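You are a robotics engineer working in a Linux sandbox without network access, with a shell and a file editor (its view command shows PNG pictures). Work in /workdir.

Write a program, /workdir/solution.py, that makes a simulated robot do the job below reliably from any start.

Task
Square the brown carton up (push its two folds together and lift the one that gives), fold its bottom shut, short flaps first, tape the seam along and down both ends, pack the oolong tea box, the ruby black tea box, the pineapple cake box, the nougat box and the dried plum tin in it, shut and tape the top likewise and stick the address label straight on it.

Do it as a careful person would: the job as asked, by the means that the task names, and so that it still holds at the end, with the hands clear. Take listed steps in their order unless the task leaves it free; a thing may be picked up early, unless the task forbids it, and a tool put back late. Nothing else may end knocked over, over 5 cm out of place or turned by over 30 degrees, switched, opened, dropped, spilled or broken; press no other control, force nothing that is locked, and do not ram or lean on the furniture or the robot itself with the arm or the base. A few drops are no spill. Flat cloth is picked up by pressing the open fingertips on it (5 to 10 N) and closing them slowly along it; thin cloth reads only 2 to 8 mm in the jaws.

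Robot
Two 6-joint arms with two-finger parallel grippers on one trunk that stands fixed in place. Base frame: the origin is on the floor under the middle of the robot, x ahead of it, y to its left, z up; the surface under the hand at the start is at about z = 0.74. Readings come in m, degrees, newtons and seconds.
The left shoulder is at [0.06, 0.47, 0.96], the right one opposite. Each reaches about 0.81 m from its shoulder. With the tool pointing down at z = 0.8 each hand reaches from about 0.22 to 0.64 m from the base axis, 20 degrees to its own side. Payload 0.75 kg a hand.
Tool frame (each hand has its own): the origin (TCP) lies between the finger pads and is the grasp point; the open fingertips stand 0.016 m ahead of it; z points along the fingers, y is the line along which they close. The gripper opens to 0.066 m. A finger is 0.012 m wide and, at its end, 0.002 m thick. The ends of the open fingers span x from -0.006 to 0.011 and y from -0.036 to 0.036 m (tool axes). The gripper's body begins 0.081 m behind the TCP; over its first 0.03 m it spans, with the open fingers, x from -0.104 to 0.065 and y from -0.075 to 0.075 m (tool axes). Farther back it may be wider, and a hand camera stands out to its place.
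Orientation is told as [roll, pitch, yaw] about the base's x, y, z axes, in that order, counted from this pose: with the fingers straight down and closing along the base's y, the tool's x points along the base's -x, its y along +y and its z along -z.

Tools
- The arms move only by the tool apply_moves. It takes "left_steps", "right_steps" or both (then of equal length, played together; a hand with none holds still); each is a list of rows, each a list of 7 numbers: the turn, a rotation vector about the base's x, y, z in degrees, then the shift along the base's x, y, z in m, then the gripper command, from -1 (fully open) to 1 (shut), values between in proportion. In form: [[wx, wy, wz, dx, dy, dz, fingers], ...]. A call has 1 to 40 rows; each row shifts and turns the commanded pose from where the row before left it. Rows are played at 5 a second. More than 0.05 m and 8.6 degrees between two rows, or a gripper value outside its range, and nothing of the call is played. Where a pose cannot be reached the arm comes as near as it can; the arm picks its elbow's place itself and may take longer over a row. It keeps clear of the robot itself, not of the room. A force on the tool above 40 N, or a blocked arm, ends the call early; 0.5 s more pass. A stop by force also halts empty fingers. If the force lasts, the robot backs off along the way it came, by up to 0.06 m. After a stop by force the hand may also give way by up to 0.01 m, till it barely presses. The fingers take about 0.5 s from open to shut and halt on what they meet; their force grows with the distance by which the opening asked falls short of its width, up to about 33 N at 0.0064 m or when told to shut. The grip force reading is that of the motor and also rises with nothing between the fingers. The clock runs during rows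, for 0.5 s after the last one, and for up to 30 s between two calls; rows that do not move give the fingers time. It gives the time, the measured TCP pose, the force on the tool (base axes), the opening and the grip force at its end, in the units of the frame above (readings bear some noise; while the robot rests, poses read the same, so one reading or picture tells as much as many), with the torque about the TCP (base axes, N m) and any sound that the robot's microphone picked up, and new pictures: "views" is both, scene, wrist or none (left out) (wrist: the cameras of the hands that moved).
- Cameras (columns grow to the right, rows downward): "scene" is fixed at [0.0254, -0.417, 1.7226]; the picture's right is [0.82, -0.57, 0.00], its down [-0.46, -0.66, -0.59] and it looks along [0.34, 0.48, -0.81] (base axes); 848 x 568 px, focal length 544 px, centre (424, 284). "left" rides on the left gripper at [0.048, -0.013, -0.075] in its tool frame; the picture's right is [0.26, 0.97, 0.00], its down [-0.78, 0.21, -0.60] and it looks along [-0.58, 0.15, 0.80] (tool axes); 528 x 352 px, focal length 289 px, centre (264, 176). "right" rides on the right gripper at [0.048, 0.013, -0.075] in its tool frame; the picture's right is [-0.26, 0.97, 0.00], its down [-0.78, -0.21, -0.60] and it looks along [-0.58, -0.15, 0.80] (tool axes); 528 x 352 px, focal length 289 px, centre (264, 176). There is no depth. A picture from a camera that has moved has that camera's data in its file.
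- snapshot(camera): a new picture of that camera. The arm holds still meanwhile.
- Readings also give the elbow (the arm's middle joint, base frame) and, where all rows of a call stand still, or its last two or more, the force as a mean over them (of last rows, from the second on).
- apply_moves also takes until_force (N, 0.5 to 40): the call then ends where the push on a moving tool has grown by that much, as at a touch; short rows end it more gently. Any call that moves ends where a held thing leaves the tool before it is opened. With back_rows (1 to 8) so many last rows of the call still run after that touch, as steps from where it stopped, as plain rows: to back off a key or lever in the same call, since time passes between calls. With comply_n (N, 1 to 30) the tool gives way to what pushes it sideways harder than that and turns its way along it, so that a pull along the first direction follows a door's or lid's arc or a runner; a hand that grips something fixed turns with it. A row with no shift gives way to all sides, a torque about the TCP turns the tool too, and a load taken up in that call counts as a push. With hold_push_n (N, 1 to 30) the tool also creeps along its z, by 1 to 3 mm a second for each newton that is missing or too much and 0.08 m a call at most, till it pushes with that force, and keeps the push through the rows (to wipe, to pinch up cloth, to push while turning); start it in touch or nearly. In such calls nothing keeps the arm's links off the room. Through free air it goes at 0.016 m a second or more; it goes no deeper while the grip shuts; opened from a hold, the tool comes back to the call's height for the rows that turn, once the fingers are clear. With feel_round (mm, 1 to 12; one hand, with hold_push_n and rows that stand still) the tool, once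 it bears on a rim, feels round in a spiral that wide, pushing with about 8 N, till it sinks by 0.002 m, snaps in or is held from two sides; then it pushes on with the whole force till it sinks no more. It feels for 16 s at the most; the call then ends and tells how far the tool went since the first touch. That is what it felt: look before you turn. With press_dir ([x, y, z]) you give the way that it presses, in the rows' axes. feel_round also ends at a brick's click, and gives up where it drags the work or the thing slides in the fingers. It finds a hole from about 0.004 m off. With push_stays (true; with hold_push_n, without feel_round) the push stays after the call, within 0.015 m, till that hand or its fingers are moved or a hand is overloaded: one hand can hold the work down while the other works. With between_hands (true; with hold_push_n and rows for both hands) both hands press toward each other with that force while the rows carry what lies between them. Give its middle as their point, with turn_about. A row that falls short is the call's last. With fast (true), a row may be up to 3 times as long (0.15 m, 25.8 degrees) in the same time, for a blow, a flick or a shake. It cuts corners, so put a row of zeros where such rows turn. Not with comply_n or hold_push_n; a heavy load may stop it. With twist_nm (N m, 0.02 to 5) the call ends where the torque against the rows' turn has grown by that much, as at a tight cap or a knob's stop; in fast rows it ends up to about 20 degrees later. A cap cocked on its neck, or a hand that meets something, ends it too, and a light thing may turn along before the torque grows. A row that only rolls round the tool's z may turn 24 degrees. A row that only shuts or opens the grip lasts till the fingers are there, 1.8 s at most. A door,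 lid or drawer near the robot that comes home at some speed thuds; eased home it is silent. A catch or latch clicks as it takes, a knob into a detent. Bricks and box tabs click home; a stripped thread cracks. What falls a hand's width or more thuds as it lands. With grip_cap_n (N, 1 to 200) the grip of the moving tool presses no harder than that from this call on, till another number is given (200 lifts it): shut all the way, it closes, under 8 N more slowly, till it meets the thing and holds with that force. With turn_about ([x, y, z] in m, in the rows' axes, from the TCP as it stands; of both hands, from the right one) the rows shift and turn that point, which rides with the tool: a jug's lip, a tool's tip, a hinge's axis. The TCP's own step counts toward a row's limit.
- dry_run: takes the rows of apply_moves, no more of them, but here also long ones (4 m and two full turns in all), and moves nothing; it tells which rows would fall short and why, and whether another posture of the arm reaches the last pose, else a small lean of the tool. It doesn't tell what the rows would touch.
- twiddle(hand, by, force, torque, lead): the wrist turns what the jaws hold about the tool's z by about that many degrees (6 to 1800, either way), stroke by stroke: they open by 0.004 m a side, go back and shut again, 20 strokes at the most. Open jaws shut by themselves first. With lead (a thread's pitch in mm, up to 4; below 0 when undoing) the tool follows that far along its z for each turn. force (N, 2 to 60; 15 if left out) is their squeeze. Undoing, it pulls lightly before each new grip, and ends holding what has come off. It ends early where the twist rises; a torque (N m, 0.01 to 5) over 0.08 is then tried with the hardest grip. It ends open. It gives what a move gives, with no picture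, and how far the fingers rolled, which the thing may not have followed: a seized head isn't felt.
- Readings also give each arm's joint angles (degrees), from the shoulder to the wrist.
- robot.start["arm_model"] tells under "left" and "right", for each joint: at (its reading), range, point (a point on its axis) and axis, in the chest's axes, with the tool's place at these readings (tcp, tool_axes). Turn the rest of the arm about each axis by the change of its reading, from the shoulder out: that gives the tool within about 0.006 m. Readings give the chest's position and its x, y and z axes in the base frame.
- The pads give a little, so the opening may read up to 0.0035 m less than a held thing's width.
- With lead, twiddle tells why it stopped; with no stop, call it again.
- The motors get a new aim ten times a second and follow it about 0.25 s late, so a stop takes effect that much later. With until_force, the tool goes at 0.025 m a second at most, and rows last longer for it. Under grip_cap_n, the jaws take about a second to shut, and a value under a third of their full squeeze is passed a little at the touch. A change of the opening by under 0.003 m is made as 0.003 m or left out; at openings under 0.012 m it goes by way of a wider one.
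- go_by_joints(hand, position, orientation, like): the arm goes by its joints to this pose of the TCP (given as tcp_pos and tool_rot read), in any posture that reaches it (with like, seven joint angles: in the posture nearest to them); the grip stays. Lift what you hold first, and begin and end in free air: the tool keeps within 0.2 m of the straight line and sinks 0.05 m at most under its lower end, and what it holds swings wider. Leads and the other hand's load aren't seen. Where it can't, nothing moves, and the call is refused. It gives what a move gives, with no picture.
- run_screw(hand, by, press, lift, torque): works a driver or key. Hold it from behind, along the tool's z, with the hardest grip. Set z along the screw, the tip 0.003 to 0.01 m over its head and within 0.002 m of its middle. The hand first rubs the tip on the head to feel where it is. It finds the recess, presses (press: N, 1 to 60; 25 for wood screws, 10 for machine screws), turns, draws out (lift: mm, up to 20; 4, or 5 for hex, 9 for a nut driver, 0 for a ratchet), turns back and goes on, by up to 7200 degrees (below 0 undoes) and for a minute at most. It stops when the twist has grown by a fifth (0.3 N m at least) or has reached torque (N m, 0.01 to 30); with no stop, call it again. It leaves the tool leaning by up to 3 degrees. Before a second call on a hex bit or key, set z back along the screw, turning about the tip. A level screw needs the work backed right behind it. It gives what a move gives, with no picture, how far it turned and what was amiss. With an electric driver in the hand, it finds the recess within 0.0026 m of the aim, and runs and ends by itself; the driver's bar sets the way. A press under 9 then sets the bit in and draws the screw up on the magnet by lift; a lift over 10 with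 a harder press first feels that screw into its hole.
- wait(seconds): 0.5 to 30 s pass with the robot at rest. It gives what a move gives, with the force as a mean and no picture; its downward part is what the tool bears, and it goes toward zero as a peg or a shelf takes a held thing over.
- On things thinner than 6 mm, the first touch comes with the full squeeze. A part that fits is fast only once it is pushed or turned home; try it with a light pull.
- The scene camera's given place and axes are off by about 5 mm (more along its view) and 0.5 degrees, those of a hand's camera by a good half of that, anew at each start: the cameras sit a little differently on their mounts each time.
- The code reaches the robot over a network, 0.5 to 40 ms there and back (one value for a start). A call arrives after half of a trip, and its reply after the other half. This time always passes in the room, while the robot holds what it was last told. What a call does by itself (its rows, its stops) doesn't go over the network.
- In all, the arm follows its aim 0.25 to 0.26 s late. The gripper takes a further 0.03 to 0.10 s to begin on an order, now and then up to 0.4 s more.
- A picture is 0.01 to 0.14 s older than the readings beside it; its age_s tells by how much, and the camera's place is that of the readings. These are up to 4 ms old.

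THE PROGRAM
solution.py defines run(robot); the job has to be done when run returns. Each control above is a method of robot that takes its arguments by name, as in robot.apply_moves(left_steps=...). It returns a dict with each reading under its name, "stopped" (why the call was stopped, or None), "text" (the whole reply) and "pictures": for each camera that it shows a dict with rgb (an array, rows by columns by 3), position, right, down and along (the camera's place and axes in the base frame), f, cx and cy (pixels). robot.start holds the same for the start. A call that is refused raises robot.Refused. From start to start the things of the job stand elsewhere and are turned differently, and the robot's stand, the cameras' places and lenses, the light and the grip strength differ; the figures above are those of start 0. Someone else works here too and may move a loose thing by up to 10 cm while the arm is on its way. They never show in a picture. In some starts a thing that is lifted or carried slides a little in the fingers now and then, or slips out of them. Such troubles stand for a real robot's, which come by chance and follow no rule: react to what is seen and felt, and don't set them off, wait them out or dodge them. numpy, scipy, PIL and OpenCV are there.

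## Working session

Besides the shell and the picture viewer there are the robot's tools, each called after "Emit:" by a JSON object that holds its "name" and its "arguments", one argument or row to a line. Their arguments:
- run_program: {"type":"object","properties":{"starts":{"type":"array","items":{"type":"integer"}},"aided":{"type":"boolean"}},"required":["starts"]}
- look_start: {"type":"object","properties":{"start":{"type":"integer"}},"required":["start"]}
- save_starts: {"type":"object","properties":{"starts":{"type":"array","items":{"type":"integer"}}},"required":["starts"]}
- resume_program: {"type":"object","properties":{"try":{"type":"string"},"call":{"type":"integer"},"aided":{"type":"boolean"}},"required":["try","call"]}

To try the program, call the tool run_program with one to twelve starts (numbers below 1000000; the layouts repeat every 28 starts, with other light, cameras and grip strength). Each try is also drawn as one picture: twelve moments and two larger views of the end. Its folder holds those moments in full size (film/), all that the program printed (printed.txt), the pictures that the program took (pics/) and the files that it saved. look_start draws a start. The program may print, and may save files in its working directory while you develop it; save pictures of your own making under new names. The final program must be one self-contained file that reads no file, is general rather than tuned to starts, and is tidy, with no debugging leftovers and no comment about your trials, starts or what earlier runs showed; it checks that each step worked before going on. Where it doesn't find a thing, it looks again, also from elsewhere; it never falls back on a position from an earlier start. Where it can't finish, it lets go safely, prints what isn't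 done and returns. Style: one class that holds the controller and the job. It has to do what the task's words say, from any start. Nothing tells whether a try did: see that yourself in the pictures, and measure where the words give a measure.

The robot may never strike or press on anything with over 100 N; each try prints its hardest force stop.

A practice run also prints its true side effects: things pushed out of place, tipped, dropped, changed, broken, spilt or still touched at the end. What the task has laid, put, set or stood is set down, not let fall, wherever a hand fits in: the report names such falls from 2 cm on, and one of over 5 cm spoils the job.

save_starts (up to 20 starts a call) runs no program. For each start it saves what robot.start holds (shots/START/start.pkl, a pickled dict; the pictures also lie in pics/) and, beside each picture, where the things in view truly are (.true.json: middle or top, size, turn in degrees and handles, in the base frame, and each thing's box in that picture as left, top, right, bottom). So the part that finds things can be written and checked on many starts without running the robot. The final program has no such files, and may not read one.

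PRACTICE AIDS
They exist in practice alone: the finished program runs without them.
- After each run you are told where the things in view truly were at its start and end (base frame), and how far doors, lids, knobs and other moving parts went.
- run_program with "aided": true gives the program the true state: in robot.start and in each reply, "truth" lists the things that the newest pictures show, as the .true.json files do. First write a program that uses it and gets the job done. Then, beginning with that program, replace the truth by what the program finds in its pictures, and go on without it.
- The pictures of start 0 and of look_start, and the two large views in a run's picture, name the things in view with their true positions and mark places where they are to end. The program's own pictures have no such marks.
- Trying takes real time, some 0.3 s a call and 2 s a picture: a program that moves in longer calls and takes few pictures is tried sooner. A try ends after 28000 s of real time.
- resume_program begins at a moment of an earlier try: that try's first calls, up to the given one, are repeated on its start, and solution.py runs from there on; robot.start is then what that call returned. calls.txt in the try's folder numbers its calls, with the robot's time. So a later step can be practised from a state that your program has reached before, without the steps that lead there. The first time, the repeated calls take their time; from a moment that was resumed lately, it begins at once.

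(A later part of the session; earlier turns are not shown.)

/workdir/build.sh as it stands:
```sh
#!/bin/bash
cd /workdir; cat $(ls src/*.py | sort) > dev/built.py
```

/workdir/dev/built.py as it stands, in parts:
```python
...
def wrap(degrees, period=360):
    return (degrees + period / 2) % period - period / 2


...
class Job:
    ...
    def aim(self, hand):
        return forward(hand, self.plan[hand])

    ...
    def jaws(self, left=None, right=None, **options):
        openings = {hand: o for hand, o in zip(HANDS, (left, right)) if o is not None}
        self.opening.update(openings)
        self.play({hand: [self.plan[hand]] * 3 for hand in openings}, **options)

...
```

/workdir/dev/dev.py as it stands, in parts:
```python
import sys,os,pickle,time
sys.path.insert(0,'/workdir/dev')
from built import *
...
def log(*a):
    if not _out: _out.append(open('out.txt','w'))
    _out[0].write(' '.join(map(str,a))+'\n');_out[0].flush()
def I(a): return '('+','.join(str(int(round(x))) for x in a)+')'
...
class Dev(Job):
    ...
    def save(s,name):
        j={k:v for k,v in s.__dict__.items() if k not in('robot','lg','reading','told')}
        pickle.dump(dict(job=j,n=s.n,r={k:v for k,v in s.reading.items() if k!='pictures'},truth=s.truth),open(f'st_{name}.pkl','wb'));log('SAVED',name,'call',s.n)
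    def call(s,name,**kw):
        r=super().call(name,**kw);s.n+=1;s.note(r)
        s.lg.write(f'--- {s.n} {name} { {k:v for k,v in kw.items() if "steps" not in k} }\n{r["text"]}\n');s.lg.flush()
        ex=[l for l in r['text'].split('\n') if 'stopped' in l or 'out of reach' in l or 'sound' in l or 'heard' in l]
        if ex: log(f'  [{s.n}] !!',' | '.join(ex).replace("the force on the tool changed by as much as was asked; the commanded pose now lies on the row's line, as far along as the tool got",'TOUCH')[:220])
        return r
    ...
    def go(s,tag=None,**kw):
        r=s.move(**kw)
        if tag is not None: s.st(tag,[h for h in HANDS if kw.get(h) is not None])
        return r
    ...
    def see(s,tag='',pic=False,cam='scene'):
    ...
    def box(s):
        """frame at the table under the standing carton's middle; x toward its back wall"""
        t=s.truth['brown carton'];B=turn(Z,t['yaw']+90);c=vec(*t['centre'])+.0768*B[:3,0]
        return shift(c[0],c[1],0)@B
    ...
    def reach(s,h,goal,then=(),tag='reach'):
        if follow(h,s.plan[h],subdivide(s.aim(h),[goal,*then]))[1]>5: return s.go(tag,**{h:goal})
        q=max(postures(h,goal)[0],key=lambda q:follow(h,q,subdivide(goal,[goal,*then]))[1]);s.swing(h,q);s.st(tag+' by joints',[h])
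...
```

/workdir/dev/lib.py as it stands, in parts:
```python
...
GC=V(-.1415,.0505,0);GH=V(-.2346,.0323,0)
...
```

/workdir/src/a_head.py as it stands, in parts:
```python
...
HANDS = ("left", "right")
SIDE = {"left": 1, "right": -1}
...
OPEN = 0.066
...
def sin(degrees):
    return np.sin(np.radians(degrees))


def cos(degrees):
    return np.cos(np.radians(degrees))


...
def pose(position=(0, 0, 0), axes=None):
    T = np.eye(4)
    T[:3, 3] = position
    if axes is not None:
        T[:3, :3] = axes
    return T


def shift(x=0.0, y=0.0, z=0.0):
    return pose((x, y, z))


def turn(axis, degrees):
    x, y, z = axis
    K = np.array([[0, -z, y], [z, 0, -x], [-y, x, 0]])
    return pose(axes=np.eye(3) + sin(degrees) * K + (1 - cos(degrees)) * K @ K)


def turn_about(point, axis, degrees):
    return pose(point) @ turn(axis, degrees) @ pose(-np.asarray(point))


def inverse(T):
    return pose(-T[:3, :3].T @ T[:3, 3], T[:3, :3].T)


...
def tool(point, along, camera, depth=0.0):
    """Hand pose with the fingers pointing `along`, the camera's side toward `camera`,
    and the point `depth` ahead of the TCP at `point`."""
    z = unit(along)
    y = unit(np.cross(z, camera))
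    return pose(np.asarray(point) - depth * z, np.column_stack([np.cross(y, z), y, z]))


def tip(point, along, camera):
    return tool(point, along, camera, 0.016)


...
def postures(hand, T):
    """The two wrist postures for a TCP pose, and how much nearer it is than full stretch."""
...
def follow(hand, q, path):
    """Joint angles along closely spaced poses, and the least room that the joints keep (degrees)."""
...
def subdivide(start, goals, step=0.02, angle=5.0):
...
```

View /workdir/v/c.png

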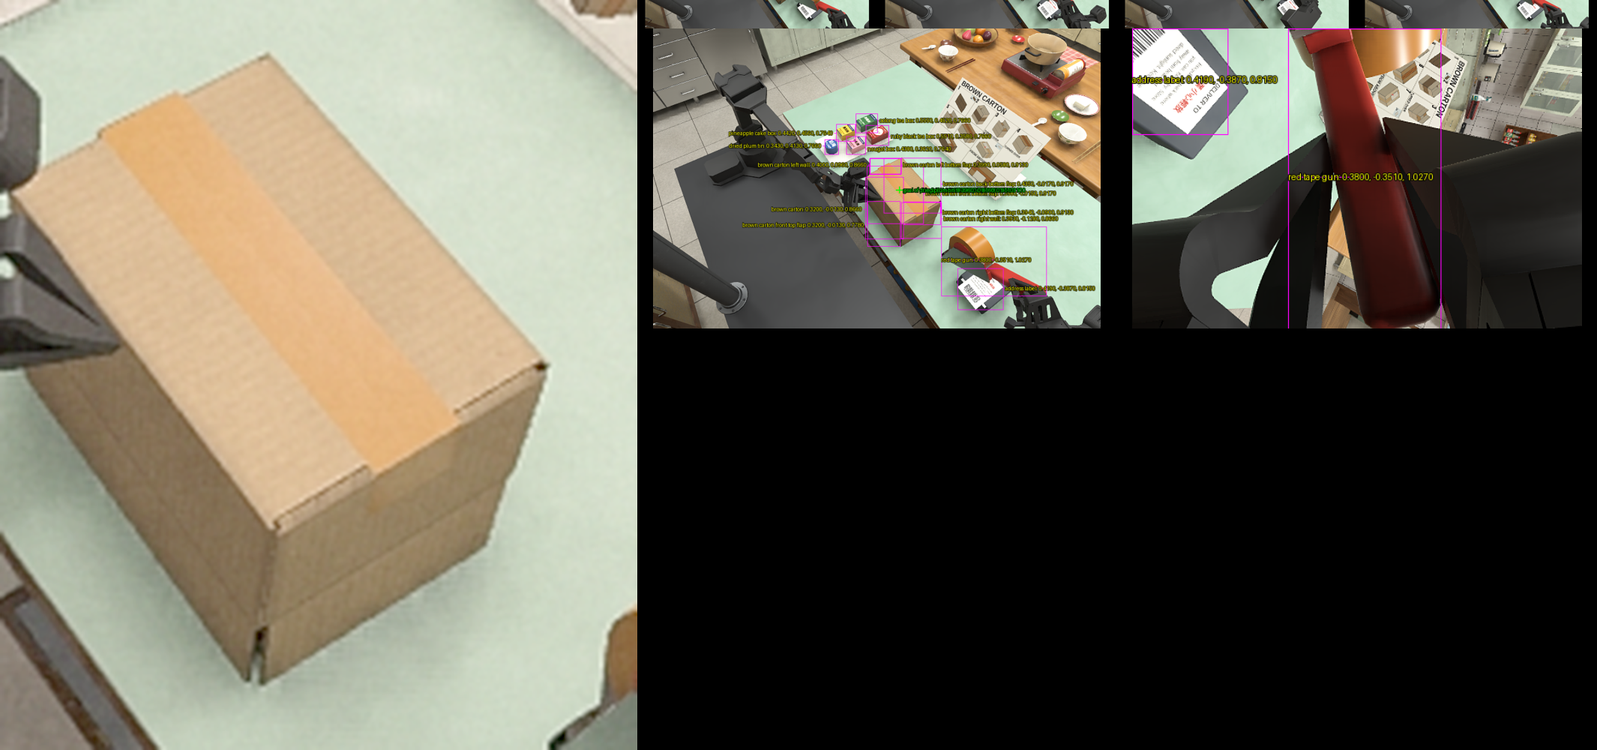

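```bash
cd /workdir && python3 - <<'E'
s=open('src/a_head.py').read()
s=s.replace('''def tip(point, along, camera):
    return tool(point, along, camera, 0.016)
''','''def tip(point, along, camera, press=None):
    """Hand pose with the fingers' end at `point`, or with its leading edge there when moving along `press`."""
    T = tool(point, along, camera, 0.016) @ shift(x=-0.0025)
    return T if press is None else pose(-0.0085 * abs(T[:3, 0] @ press) * press) @ T
''')
open('src/a_head.py','w').write(s)
E
./build.sh; cat > solution.py <<'E'
import sys; sys.path.insert(0,'/workdir/dev')
from dev import *
def run(robot):
    b=Dev(robot,'042_start0/st_free');b.see();L=.1135
    home=pose((.492,-.218,.769))@turn(Z,3)@pose(-GC)
    b.go('clear',left=shift(0,.2,.05)@b.aim('left'),right=shift(z=.08)@b.aim('right'))
    g=b.gin;grip=inverse(g)[:3,3];beta=np.degrees(np.arctan2(-g[0,0],g[2,0]))
    nose=(0.008,0,-.029)
    def lay(bank,be,dz=0):
        return shift(z=dz)@home@turn_about(nose,Y,90-bank)@inverse(turn(Y,beta-be)@g)
    b.go('hang',right=[lay(25,beta,.06)]);b.see(pic=True)
    b.go('touch',right=[lay(25,beta,0)],speed=.05);b.see()
    for k in (.25,.5,.75,1):
        b.go('lay',right=[lay(25+65*k,beta+(42-beta)*k)],speed=.06);b.see()
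    b.see(pic=True);b.jaws(right=OPEN);b.go('off',right=[shift(z=.08)@b.aim('right')],speed=.08);b.see();b.armed=0;b.save('gunhome')
    B=b.box();b.opening.update(left=OPEN,right=OPEN)
    def grab(h,C,a,gap):
        s=SIDE[h];p=40*cos(a)
        return C@turn(Y,a)@tip((0,s*(L+gap),0),(0,-s*cos(p),-sin(p)),Z,-s*Y)
    C=B@shift(z=.866);U=shift(.37,0,.95);D=shift(.37,0,.79)
    for sg in (1,-1):
        for h in HANDS:
            P=[grab(h,C,0,.03),grab(h,C,0,-.008)]+[grab(h,U,sg*a,-.008) for a in range(0,181,10)]+[grab(h,D,sg*180,-.008)]
            log(sg,h,[(I(q),round(follow(h,q,subdivide(P[0],P))[1])) for q in postures(h,P[0])[0]])
E
python3 dev/fake.py 042 291
```

```text
[293] 472s clear l:(288,170,1018) q(-65,-21,134,57,28,-72) m44 r:(359,-440,1164) q(-29,-21,112,60,87,-16) m39 
[294] 472s hang r:(546,-234,1038) q(32,9,98,-36,28,52) m61 
[296] 472s touch r:(544,-235,971) q(32,13,104,-52,21,70) m57 
[298] 472s lay r:(482,-240,951) q(36,8,119,-76,20,96) m59 
[300] 472s lay r:(433,-243,884) q(41,10,130,-101,23,126) m48 
[302] 472s lay r:(400,-245,821) q(46,18,136,-120,31,151) m24 
[304] 472s lay r:(390,-240,755) q(48,32,135,-130,39,166) m9 
[308] 472s off r:(391,-238,846) q(48,15,137,-111,31,143) m32 
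SAVED gunhome call 309
1 left [('(-26,23,111,-71,48,-62)', -87), ('(-26,23,111,109,-48,118)', 25)]
1 right [('(23,19,119,75,46,58)', -87), ('(23,19,119,-105,-46,-122)', 25)]
-1 left [('(-26,23,111,-71,48,-62)', 39), ('(-26,23,111,109,-48,118)', -141)]
-1 right [('(23,19,119,75,46,58)', 39), ('(23,19,119,-105,-46,-122)', -141)]
```

```bash
cd /workdir && python3 - <<'E'
s=open('solution.py').read()
s=s[:s.index("    for sg in (1,-1):")]+'''    P={h:[grab(h,C,0,-.008)]+[grab(h,U,-a,-.008) for a in range(0,181,10)]+[grab(h,D,-180,-.008)] for h in HANDS}
    for h in HANDS: b.reach(h,shift(z=.08)@grab(h,C,0,.04),[grab(h,C,0,.025)]+P[h])
    b.go('near',**{h:grab(h,C,0,.02) for h in HANDS})
    b.go('squeeze',**{h:P[h][0] for h in HANDS},speed=.03);b.see(pic=True)
    b.go('lift',**{h:P[h][1] for h in HANDS},speed=.06);b.see()
    b.go('half',**{h:P[h][2:11] for h in HANDS},spin=25);b.see(pic=True)
    b.go('full',**{h:P[h][11:20] for h in HANDS},spin=25);b.see(pic=True)
    b.go('down',**{h:P[h][20] for h in HANDS},speed=.06);b.see(pic=True)
    b.go('release',**{h:[grab(h,D,-180,.02),shift(z=.16)@grab(h,D,-180,.03)] for h in HANDS},speed=.08);b.see();b.save('turned')
    t=b.truth['brown carton inside'];B=shift(.37,0,0) if FAKE else shift(*t['centre'][:2],0)@turn(Z,wrap(t['yaw']+90,180));log(t);Hh=.845
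    b.B=B
    short=lambda h,d,z:B@tip((0,SIDE[h]*(.11-d),Hh+z),(0,-SIDE[h]*cos(62),-sin(62)),-Z)
    b.go('over',**{h:short(h,.035,.11) for h in HANDS})
    for d,z in((.035,.058),(-.02,.05),(-.045,.025),(-.052,-.025)):
        b.go('short',**{h:short(h,d,z) for h in HANDS},speed=.05);b.see()
    b.call('wait',seconds=4);b.see(pic=True)
    b.opening.update(left=0,right=0)
    b.go('up',**{h:[short(h,-.06,.03),short(h,-.06,.11)] for h in HANDS});b.see()
    lng=lambda h,d,z:B@tip((SIDE[h]*(.075-d),SIDE[h]*.01,Hh+z),(0,-SIDE[h]*cos(45),-sin(45)),-Z)
    b.go('over',**{h:lng(h,.03,.11) for h in HANDS})
    for d,z in((.03,.055),(-.02,.05),(-.045,.025),(-.052,-.025)):
        b.go('long',**{h:lng(h,d,z) for h in HANDS},speed=.05);b.see()
    b.call('wait',seconds=4);b.see(pic=True)
    b.go('up',**{h:[lng(h,-.06,.03),lng(h,-.06,.12),shift(0,SIDE[h]*.2,0)@lng(h,.075,.15)] for h in HANDS});b.see(pic=True);b.save('splayed')
'''
open('solution.py','w').write(s)
E
python3 dev/fake.py 042 291 | tail -n +8 | grep -v SAVED | cut -c1-130
```

```text
[308] 472s off r:(391,-238,846) q(48,15,137,-111,31,143) m32 
[310] 472s reach l:(408,155,940) q(-25,13,108,-61,54,-77) m57 
[311] 472s reach r:(385,-189,965) q(22,8,116,63,52,75) m62 
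[312] 472s near l:(402,135,854) q(-27,24,110,-71,47,-63) m46 r:(386,-167,871) q(25,19,118,75,45,59) m51 
[313] 472s squeeze l:(406,104,859) q(-31,25,107,-72,45,-66) m45 r:(392,-137,876) q(28,21,115,76,43,61) m49 
[315] 472s lift l:(368,124,951) q(-32,10,112,-63,47,-81) m60 r:(366,-122,975) q(32,10,112,63,47,81) m60 
[317] 472s half l:(376,120,934) q(-25,26,122,-112,77,60) m44 r:(372,-123,953) q(25,26,122,112,77,-60) m44 
[319] 472s full l:(370,119,957) q(-32,10,111,-62,47,98) m60 r:(363,-121,974) q(32,10,111,62,47,-98) m60 
[321] 472s down l:(375,116,786) q(-32,31,117,-90,40,136) m39 r:(370,-117,803) q(32,31,117,90,40,-136) m39 
[323] 472s release l:(375,158,960) q(-27,7,116,-62,50,102) m62 r:(368,-160,977) q(27,7,116,62,50,-102) m62 
{'name': 'brown carton inside', 'top': [0.396, -0.016, 0.911], 'size': [0.208, 0.138], 'yaw': -92.0}
[325] 472s over l:(372,76,956) q(-44,16,90,-24,56,57) m54 r:(365,-78,973) q(44,16,90,24,56,-57) m54 
[326] 472s short l:(370,77,899) q(-44,20,96,-27,48,62) m50 r:(363,-79,916) q(44,20,96,27,48,-62) m50 
[328] 472s short l:(374,134,906) q(-38,14,106,-31,46,71) m56 r:(367,-135,923) q(38,14,106,31,46,-71) m56 
[330] 472s short l:(372,160,865) q(-35,14,111,-34,43,78) m56 r:(366,-161,882) q(35,14,111,34,43,-78) m56 
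[332] 472s short l:(372,167,815) q(-34,20,114,-41,36,88) m50 r:(366,-169,831) q(34,20,114,41,36,-88) m50 
[336] 472s up l:(375,174,968) q(-33,6,105,-28,57,70) m64 r:(368,-176,985) q(33,6,105,28,57,-70) m64 
[338] 472s over l:(418,14,957) q(-41,26,82,-45,49,73) m44 r:(321,-15,972) q(49,15,100,48,38,-72) m55 
[339] 472s long l:(415,16,895) q(-41,30,87,-52,43,82) m40 r:(318,-19,910) q(49,20,104,58,33,-85) m50 
[341] 472s long l:(471,18,896) q(-37,38,74,-48,49,80) m32 r:(269,-18,922) q(55,16,112,63,27,-86) m54 
[343] 472s long l:(495,17,873) q(-36,44,68,-49,50,81) m26 r:(243,-20,879) q(58,17,116,74,23,-97) m53 
[345] 472s long l:(505,16,823) q(-35,50,67,-52,47,86) m20 r:(235,-19,830) q(59,24,119,97,21,-120) m46 
[349] 472s up l:(369,219,999) q(-19,-2,114,-50,61,93) m64 r:(368,-220,1009) q(19,-2,114,50,61,-93) m64 
```

Emit:
{"name": "resume_program", "arguments": {
  "try": "042_start0",
  "call": 291,
  "aided": true
}}

```text
start 0: the program crashed; ended at 523 s after 33 calls; force stops 2, the hardest at 47 N; side effects: none; picture: runs/043_start0/film.png
truly, at the start (base frame, m): brown carton middle [0.47, 0.155, 0.742], turned -90.0 degrees; oolong tea box middle [0.555, 0.452, 0.766], turned -92.0 degrees; brown carton inside top [0.425, 0.155, 0.818], turned -90.0 degrees; ruby black tea box middle [0.551, 0.358, 0.766], turned -92.0 degrees; pineapple cake box middle [0.442, 0.456, 0.764], turned -92.0 degrees; nougat box middle [0.438, 0.362, 0.764], turned -92.0 degrees; dried plum tin middle [0.343, 0.413, 0.766], turned -92.0 degrees; address label middle [0.419, -0.387, 0.815], turned -91.0 degrees; label feeder middle [0.445, -0.388, 0.777], turned -91.0 degrees; white parts board middle [0.455, 0.409, 0.743], turned -92.0 degrees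; brown carton left bottom flap middle [0.385, 0.19, 0.748], turned to 0.0 degrees (shut 90.0, open 0.0); brown carton front bottom flap middle [0.381, 0.155, 0.742], turned to 0.0 degrees (shut 90.0, open 0.0); brown carton left wall middle [0.47, 0.19, 0.748], turned to 2.0 degrees (shut 90.0, open 0.0); red tape gun middle [0.492, -0.218, 0.769], turned 3.0 degrees; brown carton left top flap middle [0.555, 0.19, 0.748], turned to 0.0 degrees (shut 90.0, open 0.0); brown carton front top flap middle [0.559, 0.155, 0.742], turned to 0.0 degrees (shut 90.0, open 0.0)
truly, at the end (base frame, m): brown carton middle [0.363, -0.005, 0.868], turned -86.0 degrees; oolong tea box middle [0.555, 0.452, 0.766], turned -92.0 degrees; brown carton inside top [0.439, -0.001, 0.913], turned -86.0 degrees; ruby black tea box middle [0.551, 0.358, 0.766], turned -92.0 degrees; pineapple cake box middle [0.442, 0.456, 0.764], turned -92.0 degrees; nougat box middle [0.438, 0.362, 0.764], turned -92.0 degrees; dried plum tin middle [0.343, 0.413, 0.766], turned -92.0 degrees; address label middle [0.419, -0.387, 0.815], turned -91.0 degrees; brown carton right bottom flap middle [0.444, -0.074, 0.913], turned to 90.0 degrees (shut 90.0, open 0.0); brown carton left wall middle [0.433, 0.112, 0.87], turned to 89.9 degrees (shut 90.0, open 0.0); brown carton right wall middle [0.447, -0.112, 0.866], turned to 89.9 degrees (shut 90.0, open 0.0); brown carton front bottom flap middle [0.401, -0.003, 0.918], turned to 90.3 degrees (shut 90.0, open 0.0); brown carton left bottom flap middle [0.435, 0.073, 0.916], turned to 90.0 degrees (shut 90.0, open 0.0); brown carton back bottom flap middle [0.478, 0.001, 0.919], turned to 90.2 degrees (shut 90.0, open 0.0); brown carton right top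 flap middle [0.446, -0.11, 0.781], turned to -0.7 degrees (shut 90.0, open 0.0); brown carton front top flap middle [0.357, -0.003, 0.78], turned to -9.4 degrees (shut 90.0, open 0.0)
truly, parts that move: brown carton left bottom flap turns from 90 (shut) to 0 (open) degrees: 0 at the start, 0 to 90 on the way, 90 at the end; brown carton front bottom flap turns from 90 (shut) to 0 (open) degrees: 0 at the start, 0 to 90.3 on the way, 90.3 at the end; brown carton left wall turns from 90 (shut) to 0 (open) degrees: 2 at the start, 2 to 90 on the way, 89.9 at the end; brown carton left top flap turns from 90 (shut) to 0 (open) degrees: 0 at the start, 0 to 0 on the way, 0 at the end; brown carton front top flap turns from 90 (shut) to 0 (open) degrees: 0 at the start, -13.8 to 1.4 on the way, -9.4 at the end; brown carton back bottom flap turns from 90 (shut) to 0 (open) degrees: 90.3 at the start, 90.2 to 90.3 on the way, 90.2 at the end; brown carton back wall turns from 90 (shut) to 0 (open) degrees: 90 at the start, 90 to 90.1 on the way, 90.1 at the end; brown carton right bottom flap turns from 90 (shut) to 0 (open) degrees: 90 at the start, 90 to 90 on the way, 90 at the end
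Traceback (most recent call last):
  File "solution.py", line 30, in run
    t=b.truth['brown carton inside'];B=shift(.37,0,0) if FAKE else shift(*t['centre'][:2],0)@turn(Z,wrap(t['yaw']+90,180));log(t);Hh=.845
                                                                          ~^^^^^^^^^^
KeyError: 'centre'
```

```bash
cd /workdir && cat > show.sh <<'E'
#!/bin/bash
# show.sh x0 y0 x1 y1 cols width : log + cropped montage of newest run's scene pictures
cd /workdir; d=$(ls -d runs/* | tail -1); echo $d; cut -c1-${CW:-250} $d/out.txt; tail -${PT:-4} $d/printed.txt
python3 - "$@" <<P
import sys,glob
from PIL import Image,ImageDraw
x0,y0,x1,y1,cols,w=map(int,sys.argv[1:7]);fs=sorted(glob.glob('$d/p[0-9]*.png'));h=w*(y1-y0)//(x1-x0)
M=Image.new('RGB',(w*cols,h*max(1,-(-len(fs)//cols))))
for i,f in enumerate(fs):
    im=Image.open(f);im=im.crop((x0,y0,x1,y1)).resize((w,h),Image.LANCZOS) if 'scene' in f else im.resize((w,min(h,w*2//3)),Image.LANCZOS)
    ImageDraw.Draw(im).text((3,3),f.split('/')[-1],fill=(255,255,0));M.paste(im,(w*(i%cols),h*(i//cols)))
M.save('v/m.png')
P
E
chmod +x show.sh; ./show.sh 260 140 700 500 3 480
```

```text
runs/043_start0
       carton(319,-17,866,-89,90) Kbf=90 fbf=90 lbf=90 rbf=90 GUN (16,-128,900) phi=40 bank=2 skew=3 | b=-23 p=-6.7 in(81,-59,224)
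[293] 474s clear l:(287,170,1032) e(0,0,1) r(0,0,0) F(2,-4,0) w0 r:(365,-444,1158) e(-2,-3,1) r(0,-1,0) F(0,0,-7) w23 
[294] 477s hang r:(549,-236,1032) e(-2,-1,-2) r(0,1,0) F(-4,-3,-5) w22 
       GUN (251,-82,801) phi=83 bank=17 skew=-7 | b=-30 p=-1.6 in(113,-34,215)
[296] 480s touch r:(550,-234,984) e(-1,1,10) r(0,-2,1) F(0,0,6) w22 
       GUN (264,-79,758) phi=83 bank=20 skew=-8 | b=-29 p=-1.9 in(110,-34,217)
[298] 481s lay r:(488,-238,945) e(-1,0,5) r(0,-1,1) F(5,3,-2) w22 
       GUN (271,-74,763) phi=78 bank=41 skew=-5 | b=-8 p=-0.2 in(28,-29,241)
[300] 483s lay r:(437,-243,892) e(-3,-3,4) r(0,-1,0) F(1,0,1) w22 
       GUN (265,-76,768) phi=70 bank=59 skew=-6 | b=10 p=0.3 in(-44,-27,237)
[302] 485s lay r:(406,-246,831) e(0,-3,5) r(0,-1,0) F(1,1,1) w22 
       GUN (258,-78,772) phi=51 bank=76 skew=-5 | b=27 p=0.2 in(-107,-29,214)
[304] 487s lay r:(397,-241,769) e(5,2,13) r(2,-2,0) F(-5,-4,13) w22 
       GUN (252,-77,777) phi=-15 bank=87 skew=1 | b=42 p=0.1 in(-156,-30,175)
       GUN (252,-77,777) phi=-15 bank=87 skew=1 | b=42 p=0.1 in(-156,-30,175)
[308] 491s off r:(390,-243,843) e(-2,0,6) r(1,-1,0) F(0,-1,-3) w66 
       GUN (252,-79,769) phi=-0 bank=90 skew=0 | b=41 p=-0.5 in(-103,-32,230)
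SAVED gunhome call 309
[310] 496s reach l:(393,159,953) e(0,1,-2) r(0,0,0) F(1,-1,2) w66 
[311] 501s reach r:(399,-190,959) e(0,-1,5) r(0,0,0) F(0,1,2) w66 
[312] 502s near l:(392,137,875) e(-1,0,1) r(0,0,0) F(1,0,2) w66 r:(397,-170,879) e(-2,-1,5) r(-1,0,-1) F(1,0,2) w66 
[313] 504s squeeze l:(398,116,871) e(4,7,-3) r(1,-1,0) F(-4,11,1) w66 r:(401,-146,878) e(3,-6,3) r(-1,-1,-1) F(-4,-10,2) w66 
       carton(319,-13,866,-89,90) 
[315] 506s lift l:(372,127,956) e(2,2,-2) r(0,0,0) F(-1,-1,-3) w66 r:(369,-126,965) e(-1,-1,6) r(-1,0,0) F(0,0,-4) w66 
       carton(319,-6,866,-89,90) 
[317] 512s half l:(373,121,950) e(1,0,0) r(0,0,0) F(-4,1,2) w66 r:(374,-123,958) e(1,-2,8) r(2,0,-1) F(-3,-1,3) w66 
       carton(323,-5,866,-88,90) 
[319] 518s full l:(369,121,962) e(-1,-1,-1) r(0,0,0) F(5,-1,-1) w66 r:(369,-121,968) e(-1,0,6) r(2,1,1) F(5,2,-1) w66 
       carton(327,-7,866,-87,90) 
  [321] !! stopped in row 10 (right hand): the force on the tool passed its limit at 47 N (the readings are from after the stop); the commanded pose is now the measured one
[321] 521s down l:(377,123,878) e(0,0,0) r(0,0,0) F(-1,1,-2) w66 r:(390,-116,933) e(0,0,0) r(0,0,0) F(-3,-1,5) w66 
       carton(350,-3,865,-87,89) ftf=-14 
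  [323] !! stopped in row 8 (right hand): the force on the tool passed its limit at 42 N (the readings are from after the stop); the commanded pose is now the measured one
[323] 523s release l:(374,140,845) e(0,0,0) r(0,0,0) F(0,1,-2) w66 r:(399,-126,923) e(0,0,0) r(0,0,0) F(-3,0,5) w66 
       carton(363,-5,868,-86,90) ftf=-9 
SAVED turned call 324
  File "solution.py", line 30, in run
    t=b.truth['brown carton inside'];B=shift(.37,0,0) if FAKE else shift(*t['centre'][:2],0)@turn(Z,wrap(t['yaw']+90,180));log(t);Hh=.845
                                                                          ~^^^^^^^^^^
KeyError: 'centre'
```

View /workdir/v/m.png

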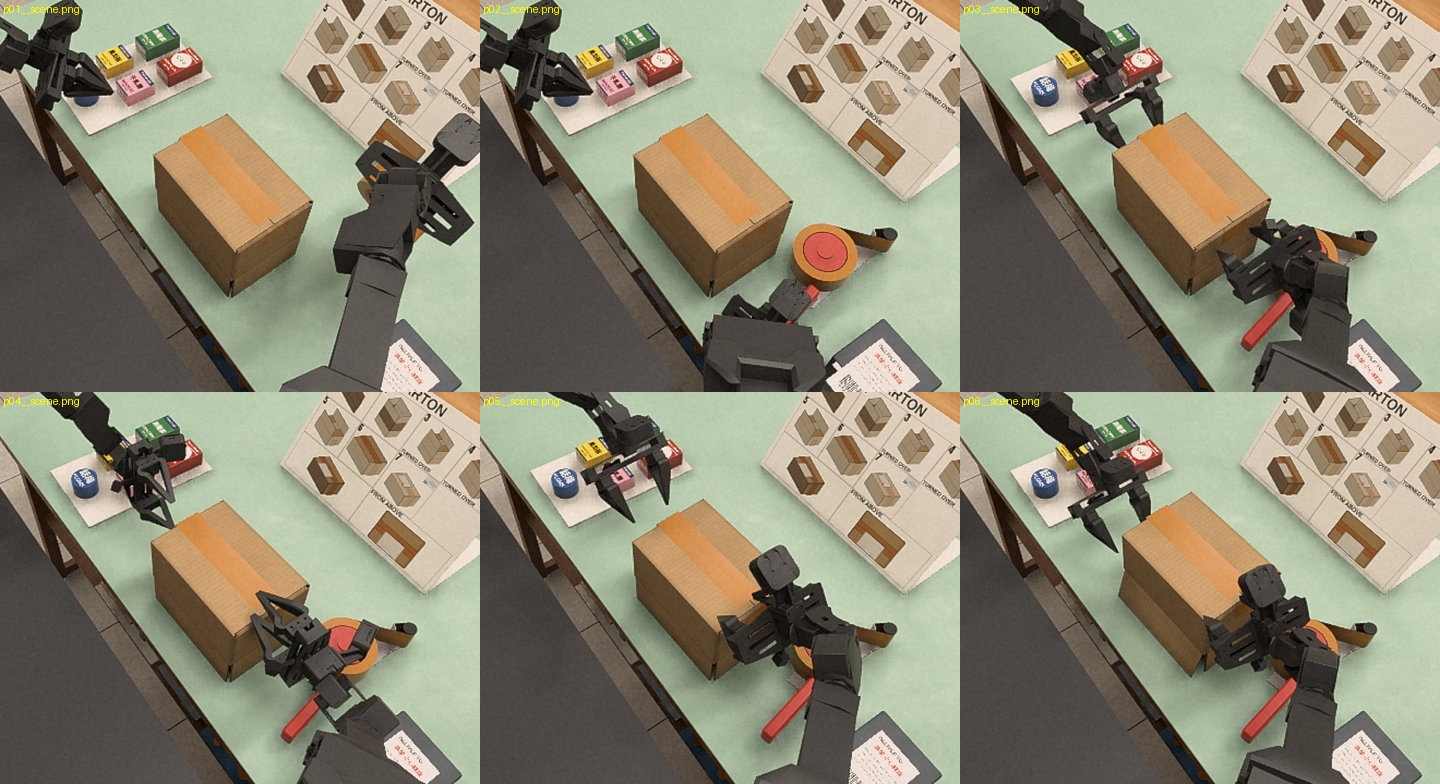

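```bash
cd /workdir && cat src/a_head.py && cat src/c_ctl.py
```

```text
"""Erects a flat carton, tapes its bottom, packs it, tapes its top and labels it."""
import re

import cv2
import numpy as np
from scipy.optimize import least_squares
from scipy.spatial.transform import Rotation

HANDS = ("left", "right")
SIDE = {"left": 1, "right": -1}
X, Y, Z = np.eye(3)
TABLE = 0.74

# Arm: link lengths, joint ranges, and the lag of its soft joints (degrees).
UPPER_ARM = np.array([0.06, 0.0, 0.3])
FOREARM = 0.3
HAND = 0.1998
STRETCH = 0.597
LOW = np.array([-175.0, -104, 2, -175, -105, -175])
HIGH = np.array([175.0, 70, 178, 175, 126, 175])
FRICTION = np.array([0.22, 0.43, 0.50, 0.32, 0.25, 0.27])
FRICTION_PER_NM = np.array([0, 0.085, 0, 0, 0, 0])
SAG_PER_NM = np.array([0, 0.17, 0.09, 0.53, 0.47, 0])
OPEN = 0.066


class Trouble(Exception):
    """A step did not work out."""


def vec(*values):
    return np.array(values, float)


def unit(v):
    v = np.asarray(v, float)
    return v / np.linalg.norm(v, axis=-1, keepdims=True)


def sin(degrees):
    return np.sin(np.radians(degrees))


def cos(degrees):
    return np.cos(np.radians(degrees))


def wrap(degrees, period=360):
    return (degrees + period / 2) % period - period / 2


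def pose(position=(0, 0, 0), axes=None):
    T = np.eye(4)
    T[:3, 3] = position
    if axes is not None:
        T[:3, :3] = axes
    return T


def shift(x=0.0, y=0.0, z=0.0):
    return pose((x, y, z))


def turn(axis, degrees):
    x, y, z = axis
    K = np.array([[0, -z, y], [z, 0, -x], [-y, x, 0]])
    return pose(axes=np.eye(3) + sin(degrees) * K + (1 - cos(degrees)) * K @ K)


def turn_about(point, axis, degrees):
    return pose(point) @ turn(axis, degrees) @ pose(-np.asarray(point))


def inverse(T):
    return pose(-T[:3, :3].T @ T[:3, 3], T[:3, :3].T)


def apply(T, points):
    return np.asarray(points, float) @ T[:3, :3].T + T[:3, 3]


def yaw_of(T):
    return np.degrees(np.arctan2(T[1, 0], T[0, 0]))


def difference(A, B):
    """Turn (rotation vector, degrees) and shift that lead from pose A to pose B."""
    rotation = Rotation.from_matrix(B[:3, :3] @ A[:3, :3].T).as_rotvec(degrees=True)
    return np.r_[rotation, B[:3, 3] - A[:3, 3]]


def advanced(A, step):
    return pose(A[:3, 3] + step[3:], Rotation.from_rotvec(step[:3], degrees=True).as_matrix() @ A[:3, :3])


def tool(point, along, camera, depth=0.0):
    """Hand pose with the fingers pointing `along`, the camera's side toward `camera`,
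    and the point `depth` ahead of the TCP at `point`."""
    z = unit(along)
    y = unit(np.cross(z, camera))
    return pose(np.asarray(point) - depth * z, np.column_stack([np.cross(y, z), y, z]))


def tip(point, along, camera, press=None):
    """Hand pose with the fingers' end at `point`, or with its leading edge there when moving along `press`."""
    T = tool(point, along, camera, 0.016) @ shift(x=-0.0025)
    return T if press is None else pose(-0.0085 * abs(T[:3, 0] @ press) * press) @ T


DOWN = tool((0, 0, 0), -Z, -X)


def links(hand, q):
    """TCP pose, and each joint's axis and a point on it."""
    shoulder = shift(0.06, 0.47 * SIDE[hand], 0.96) @ turn(Z, q[0])
    elbow = shoulder @ turn(Y, q[1]) @ pose(UPPER_ARM) @ turn(Y, q[2])
    wrist = elbow @ shift(z=FOREARM) @ turn(Z, q[3])
    tcp = wrist @ turn(Y, q[4]) @ turn(Z, q[5]) @ shift(z=HAND)
    axes = np.array([Z, shoulder[:3, 1], shoulder[:3, 1], elbow[:3, 2], wrist[:3, 1], tcp[:3, 2]])
    return tcp, axes, np.array([T[:3, 3] for T in (shoulder, shoulder, elbow, wrist, wrist, wrist)])


def forward(hand, q):
    return links(hand, q)[0]


def postures(hand, T):
    """The two wrist postures for a TCP pose, and how much nearer it is than full stretch."""
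    w = T[:3, 3] - HAND * T[:3, 2] - (0.06, 0.47 * SIDE[hand], 0.96)
    upper = np.linalg.norm(UPPER_ARM)
    crank = np.degrees(np.arctan2(UPPER_ARM[0], UPPER_ARM[2]))
    bend = np.degrees(np.arccos(np.clip((w @ w - upper ** 2 - FOREARM ** 2) / (2 * upper * FOREARM), -1, 1)))
    lift = np.degrees(np.arctan2(np.hypot(w[0], w[1]), w[2])
                      - np.arctan2(FOREARM * sin(bend), upper + FOREARM * cos(bend)))
    arm = [np.degrees(np.arctan2(w[1], w[0])), lift - crank, bend + crank]
    M = inverse(turn(Z, arm[0]) @ turn(Y, lift + bend)) @ T
    a, b, c = np.degrees([np.arctan2(M[1, 2], M[0, 2]), np.arccos(np.clip(M[2, 2], -1, 1)),
                          np.arctan2(M[2, 1], -M[2, 0])])
    return [vec(*arm, a, b, c), vec(*arm, wrap(a + 180), -b, wrap(c + 180))], STRETCH - np.linalg.norm(w)


def follow(hand, q, path):
    """Joint angles along closely spaced poses, and the least room that the joints keep (degrees)."""
    angles, room = [], 90.0
    for T in path:
        options, slack = postures(hand, T)
        q = min((q + wrap(o - q) for o in options), key=lambda o: np.abs(o - q).sum())
        room = min(room, (q - LOW).min(), (HIGH - q).min(), slack * 1000)
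        angles.append(q)
    return angles, room


def subdivide(start, goals, step=0.02, angle=5.0):
    path = []
    for goal in goals:
        d = difference(start, goal)
        n = int(max(np.linalg.norm(d[:3]) / angle, np.linalg.norm(d[3:]) / step)) + 1
        path += [advanced(start, d * k / n) for k in range(1, n + 1)]
        start = goal
    return path


def gravity_torques(hand, q):
    tcp, axes, points = links(hand, q)
    masses = [(1, (points[1] + points[2]) / 2, 0.8), (2, (points[2] + points[3]) / 2, 0.8),
              (4, apply(tcp, (0, 0, -0.16)), 0.4), (5, apply(tcp, (-0.012, 0, -0.105)), 0.6)]
    return sum((np.cross(at - points, -9.8 * kg * Z) * axes).sum(1) * (np.arange(6) <= last)
               for last, at, kg in masses)


class Job:
    """The controller and the job. Poses are true ones; the joints' zero errors are taken out here."""

    def __init__(self, robot):
        self.robot = robot
        self.reading = robot.start
        self.zero = {hand: np.zeros(6) for hand in HANDS}
        self.trim = {hand: np.zeros(6) for hand in HANDS}
        self.heading = {hand: np.zeros(6) for hand in HANDS}
        self.opening = {hand: OPEN for hand in HANDS}
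        self.sent = {hand: self.read_pose(hand) for hand in HANDS}
        self.plan = {hand: self.joints(hand) for hand in HANDS}

    # ------------------------------------------------------------------ motion

    def call(self, name, **arguments):
        reply = getattr(self.robot, name)(**arguments)
        if "time_s" in reply:
            self.reading = reply
        return reply

    @staticmethod
    def joint_signs(hand):
        return vec(-1, 1, 1, -1, 1, -1) if hand == "left" else np.ones(6)

    def read_pose(self, hand):
        rotation = Rotation.from_euler("xyz", self.reading[hand + "_tool_rot"], degrees=True)
        return pose(self.reading[hand + "_tcp_pos"], rotation.as_matrix() @ DOWN[:3, :3])

    def joints(self, hand):
        rough = np.delete(self.reading[hand + "_joint angles"], 2) * self.joint_signs(hand)
        fine = follow(hand, rough, [self.read_pose(hand)])[0][0]
        return (fine if np.abs(fine - rough).max() < 1 else rough) + self.zero[hand]

    def where(self, hand):
        return forward(hand, self.joints(hand))

    def aim(self, hand):
        return forward(hand, self.plan[hand])

    def width(self, hand):
        return self.reading[hand + "_gripper_width"]

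    def command(self, hand, q, previous):
        """The pose to ask for so that the soft, rubbing joints come to rest at the angles q."""
        moving = np.abs(q - previous) > 0.01
        self.heading[hand] = np.where(moving, np.sign(q - previous), self.heading[hand])
        torque = gravity_torques(hand, q)
        lead = self.heading[hand] * (FRICTION + FRICTION_PER_NM * np.abs(torque)) - SAG_PER_NM * torque
        return forward(hand, q - self.zero[hand] + lead + self.trim[hand])

    def move(self, left=None, right=None, speed=0.12, spin=30.0, dwell=0, **options):
        """Takes the hands through their poses in step. Returns why it stopped, or None."""
        goals = {hand: [g] if isinstance(g, np.ndarray) else list(g)
                 for hand, g in zip(HANDS, (left, right)) if g is not None}
        paths = {hand: [self.aim(hand)] for hand in goals}
        for leg in range(max(map(len, goals.values()))):
            starts = {hand: path[-1] for hand, path in paths.items()}
            steps = {hand: difference(starts[hand], g[min(leg, len(g) - 1)]) for hand, g in goals.items()}
            seconds = max(max(np.linalg.norm(s[:3]) / spin, np.linalg.norm(s[3:]) / speed) for s in steps.values())
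            n = int(5 * seconds) + 1
            for hand, path in paths.items():
                path += [advanced(starts[hand], steps[hand] * k / n) for k in range(1, n + 1)]
        angles = {}
        for hand, path in paths.items():
            angles[hand], room = follow(hand, self.plan[hand], path[1:])
            if room < -3:
                raise Trouble(f"the {hand} hand cannot reach")
            angles[hand] += angles[hand][-1:] * dwell
        return self.play(angles, **options)

    def play(self, angles, **options):
        """Plays joint angles as rows, splitting what is too long for one row."""
        marks = {hand: [(self.sent[hand], self.plan[hand])] for hand in angles}
        for row in zip(*angles.values()):
            row = dict(zip(angles, row))
            starts = {hand: marks[hand][-1] for hand in row}
            steps = {hand: difference(starts[hand][0], self.command(hand, q, starts[hand][1]))
                     for hand, q in row.items()}
            n = 1 + int(max(max(np.linalg.norm(s[:3]) / 8.4, np.linalg.norm(s[3:]) / 0.049) for s in steps.values()))
            for hand, q in row.items():
                marks[hand] += [(advanced(starts[hand][0], steps[hand] * k / n), q) for k in range(1, n + 1)]
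        for first in range(0, len(next(iter(marks.values()))) - 1, 40):
            parts = {hand: m[first:first + 41] for hand, m in marks.items()}
            rows = {hand + "_steps": [[*difference(a[0], b[0]).tolist(), 1 - 2 * self.opening[hand] / OPEN]
                                      for a, b in zip(part, part[1:])] for hand, part in parts.items()}
            reply = self.call("apply_moves", **rows, **options)
            short = [hand for hand in parts if f"{hand} hand out of reach" in reply["text"]]
            for hand, part in parts.items():
                self.sent[hand], self.plan[hand] = part[-1]
                if reply["stopped"] or hand in short:
                    self.rejoin(hand, [mark[0] for mark in part], reply["stopped"] or "")
            if reply["stopped"] or short:
                return reply["stopped"] or "out of reach"
        return None

    def rejoin(self, hand, commands, why):
        """After a call that ended early, takes up the pose that the robot now holds as its command."""
        self.plan[hand] = self.joints(hand)
        self.sent[hand] = self.read_pose(hand)
        row = re.search(r"row (\d+)", why)
        if row and "row's line" in why:
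            last = min(int(row.group(1)), len(commands) - 1)
            line = subdivide(commands[max(last - 3, 0)], commands[max(last - 2, 1):last + 1], 0.0005)
            self.sent[hand] = min(line, key=lambda T: np.linalg.norm(T[:3, 3] - self.sent[hand][:3, 3]))

    def settle(self, *hands, within=0.002):
        """Trims the commands until hands in free air rest where they are meant to."""
        for _ in range(3):
            off = [hand for hand in hands if np.linalg.norm(difference(self.where(hand), self.aim(hand))[3:]) > within]
            if not off:
                return
            for hand in off:
                error = np.clip(self.plan[hand] - self.joints(hand), -2, 2)
                lagging = (error * self.heading[hand] >= 0) | (np.abs(error) < 0.1)
                self.trim[hand] = self.trim[hand] + np.where(lagging, error, 0.5 * error)
                self.heading[hand] = np.where(lagging, self.heading[hand], np.sign(error))
            self.play({hand: [self.plan[hand]] for hand in off})

    def jaws(self, left=None, right=None, **options):
        openings = {hand: o for hand, o in zip(HANDS, (left, right)) if o is not None}
        self.opening.update(openings)
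        self.play({hand: [self.plan[hand]] * 3 for hand in openings}, **options)

    def swing(self, hand, q):
        """Goes by the joints to the angles q."""
        self.trim[hand] = np.zeros(6)
        goal = self.command(hand, q, self.plan[hand])
        euler = Rotation.from_matrix(goal[:3, :3] @ DOWN[:3, :3].T).as_euler("xyz", degrees=True)
        self.call("go_by_joints", hand=hand, position=goal[:3, 3].tolist(), orientation=euler.tolist(),
                  like=np.insert(q * self.joint_signs(hand), 2, 0).tolist())
        self.sent[hand], self.plan[hand] = goal, q
```

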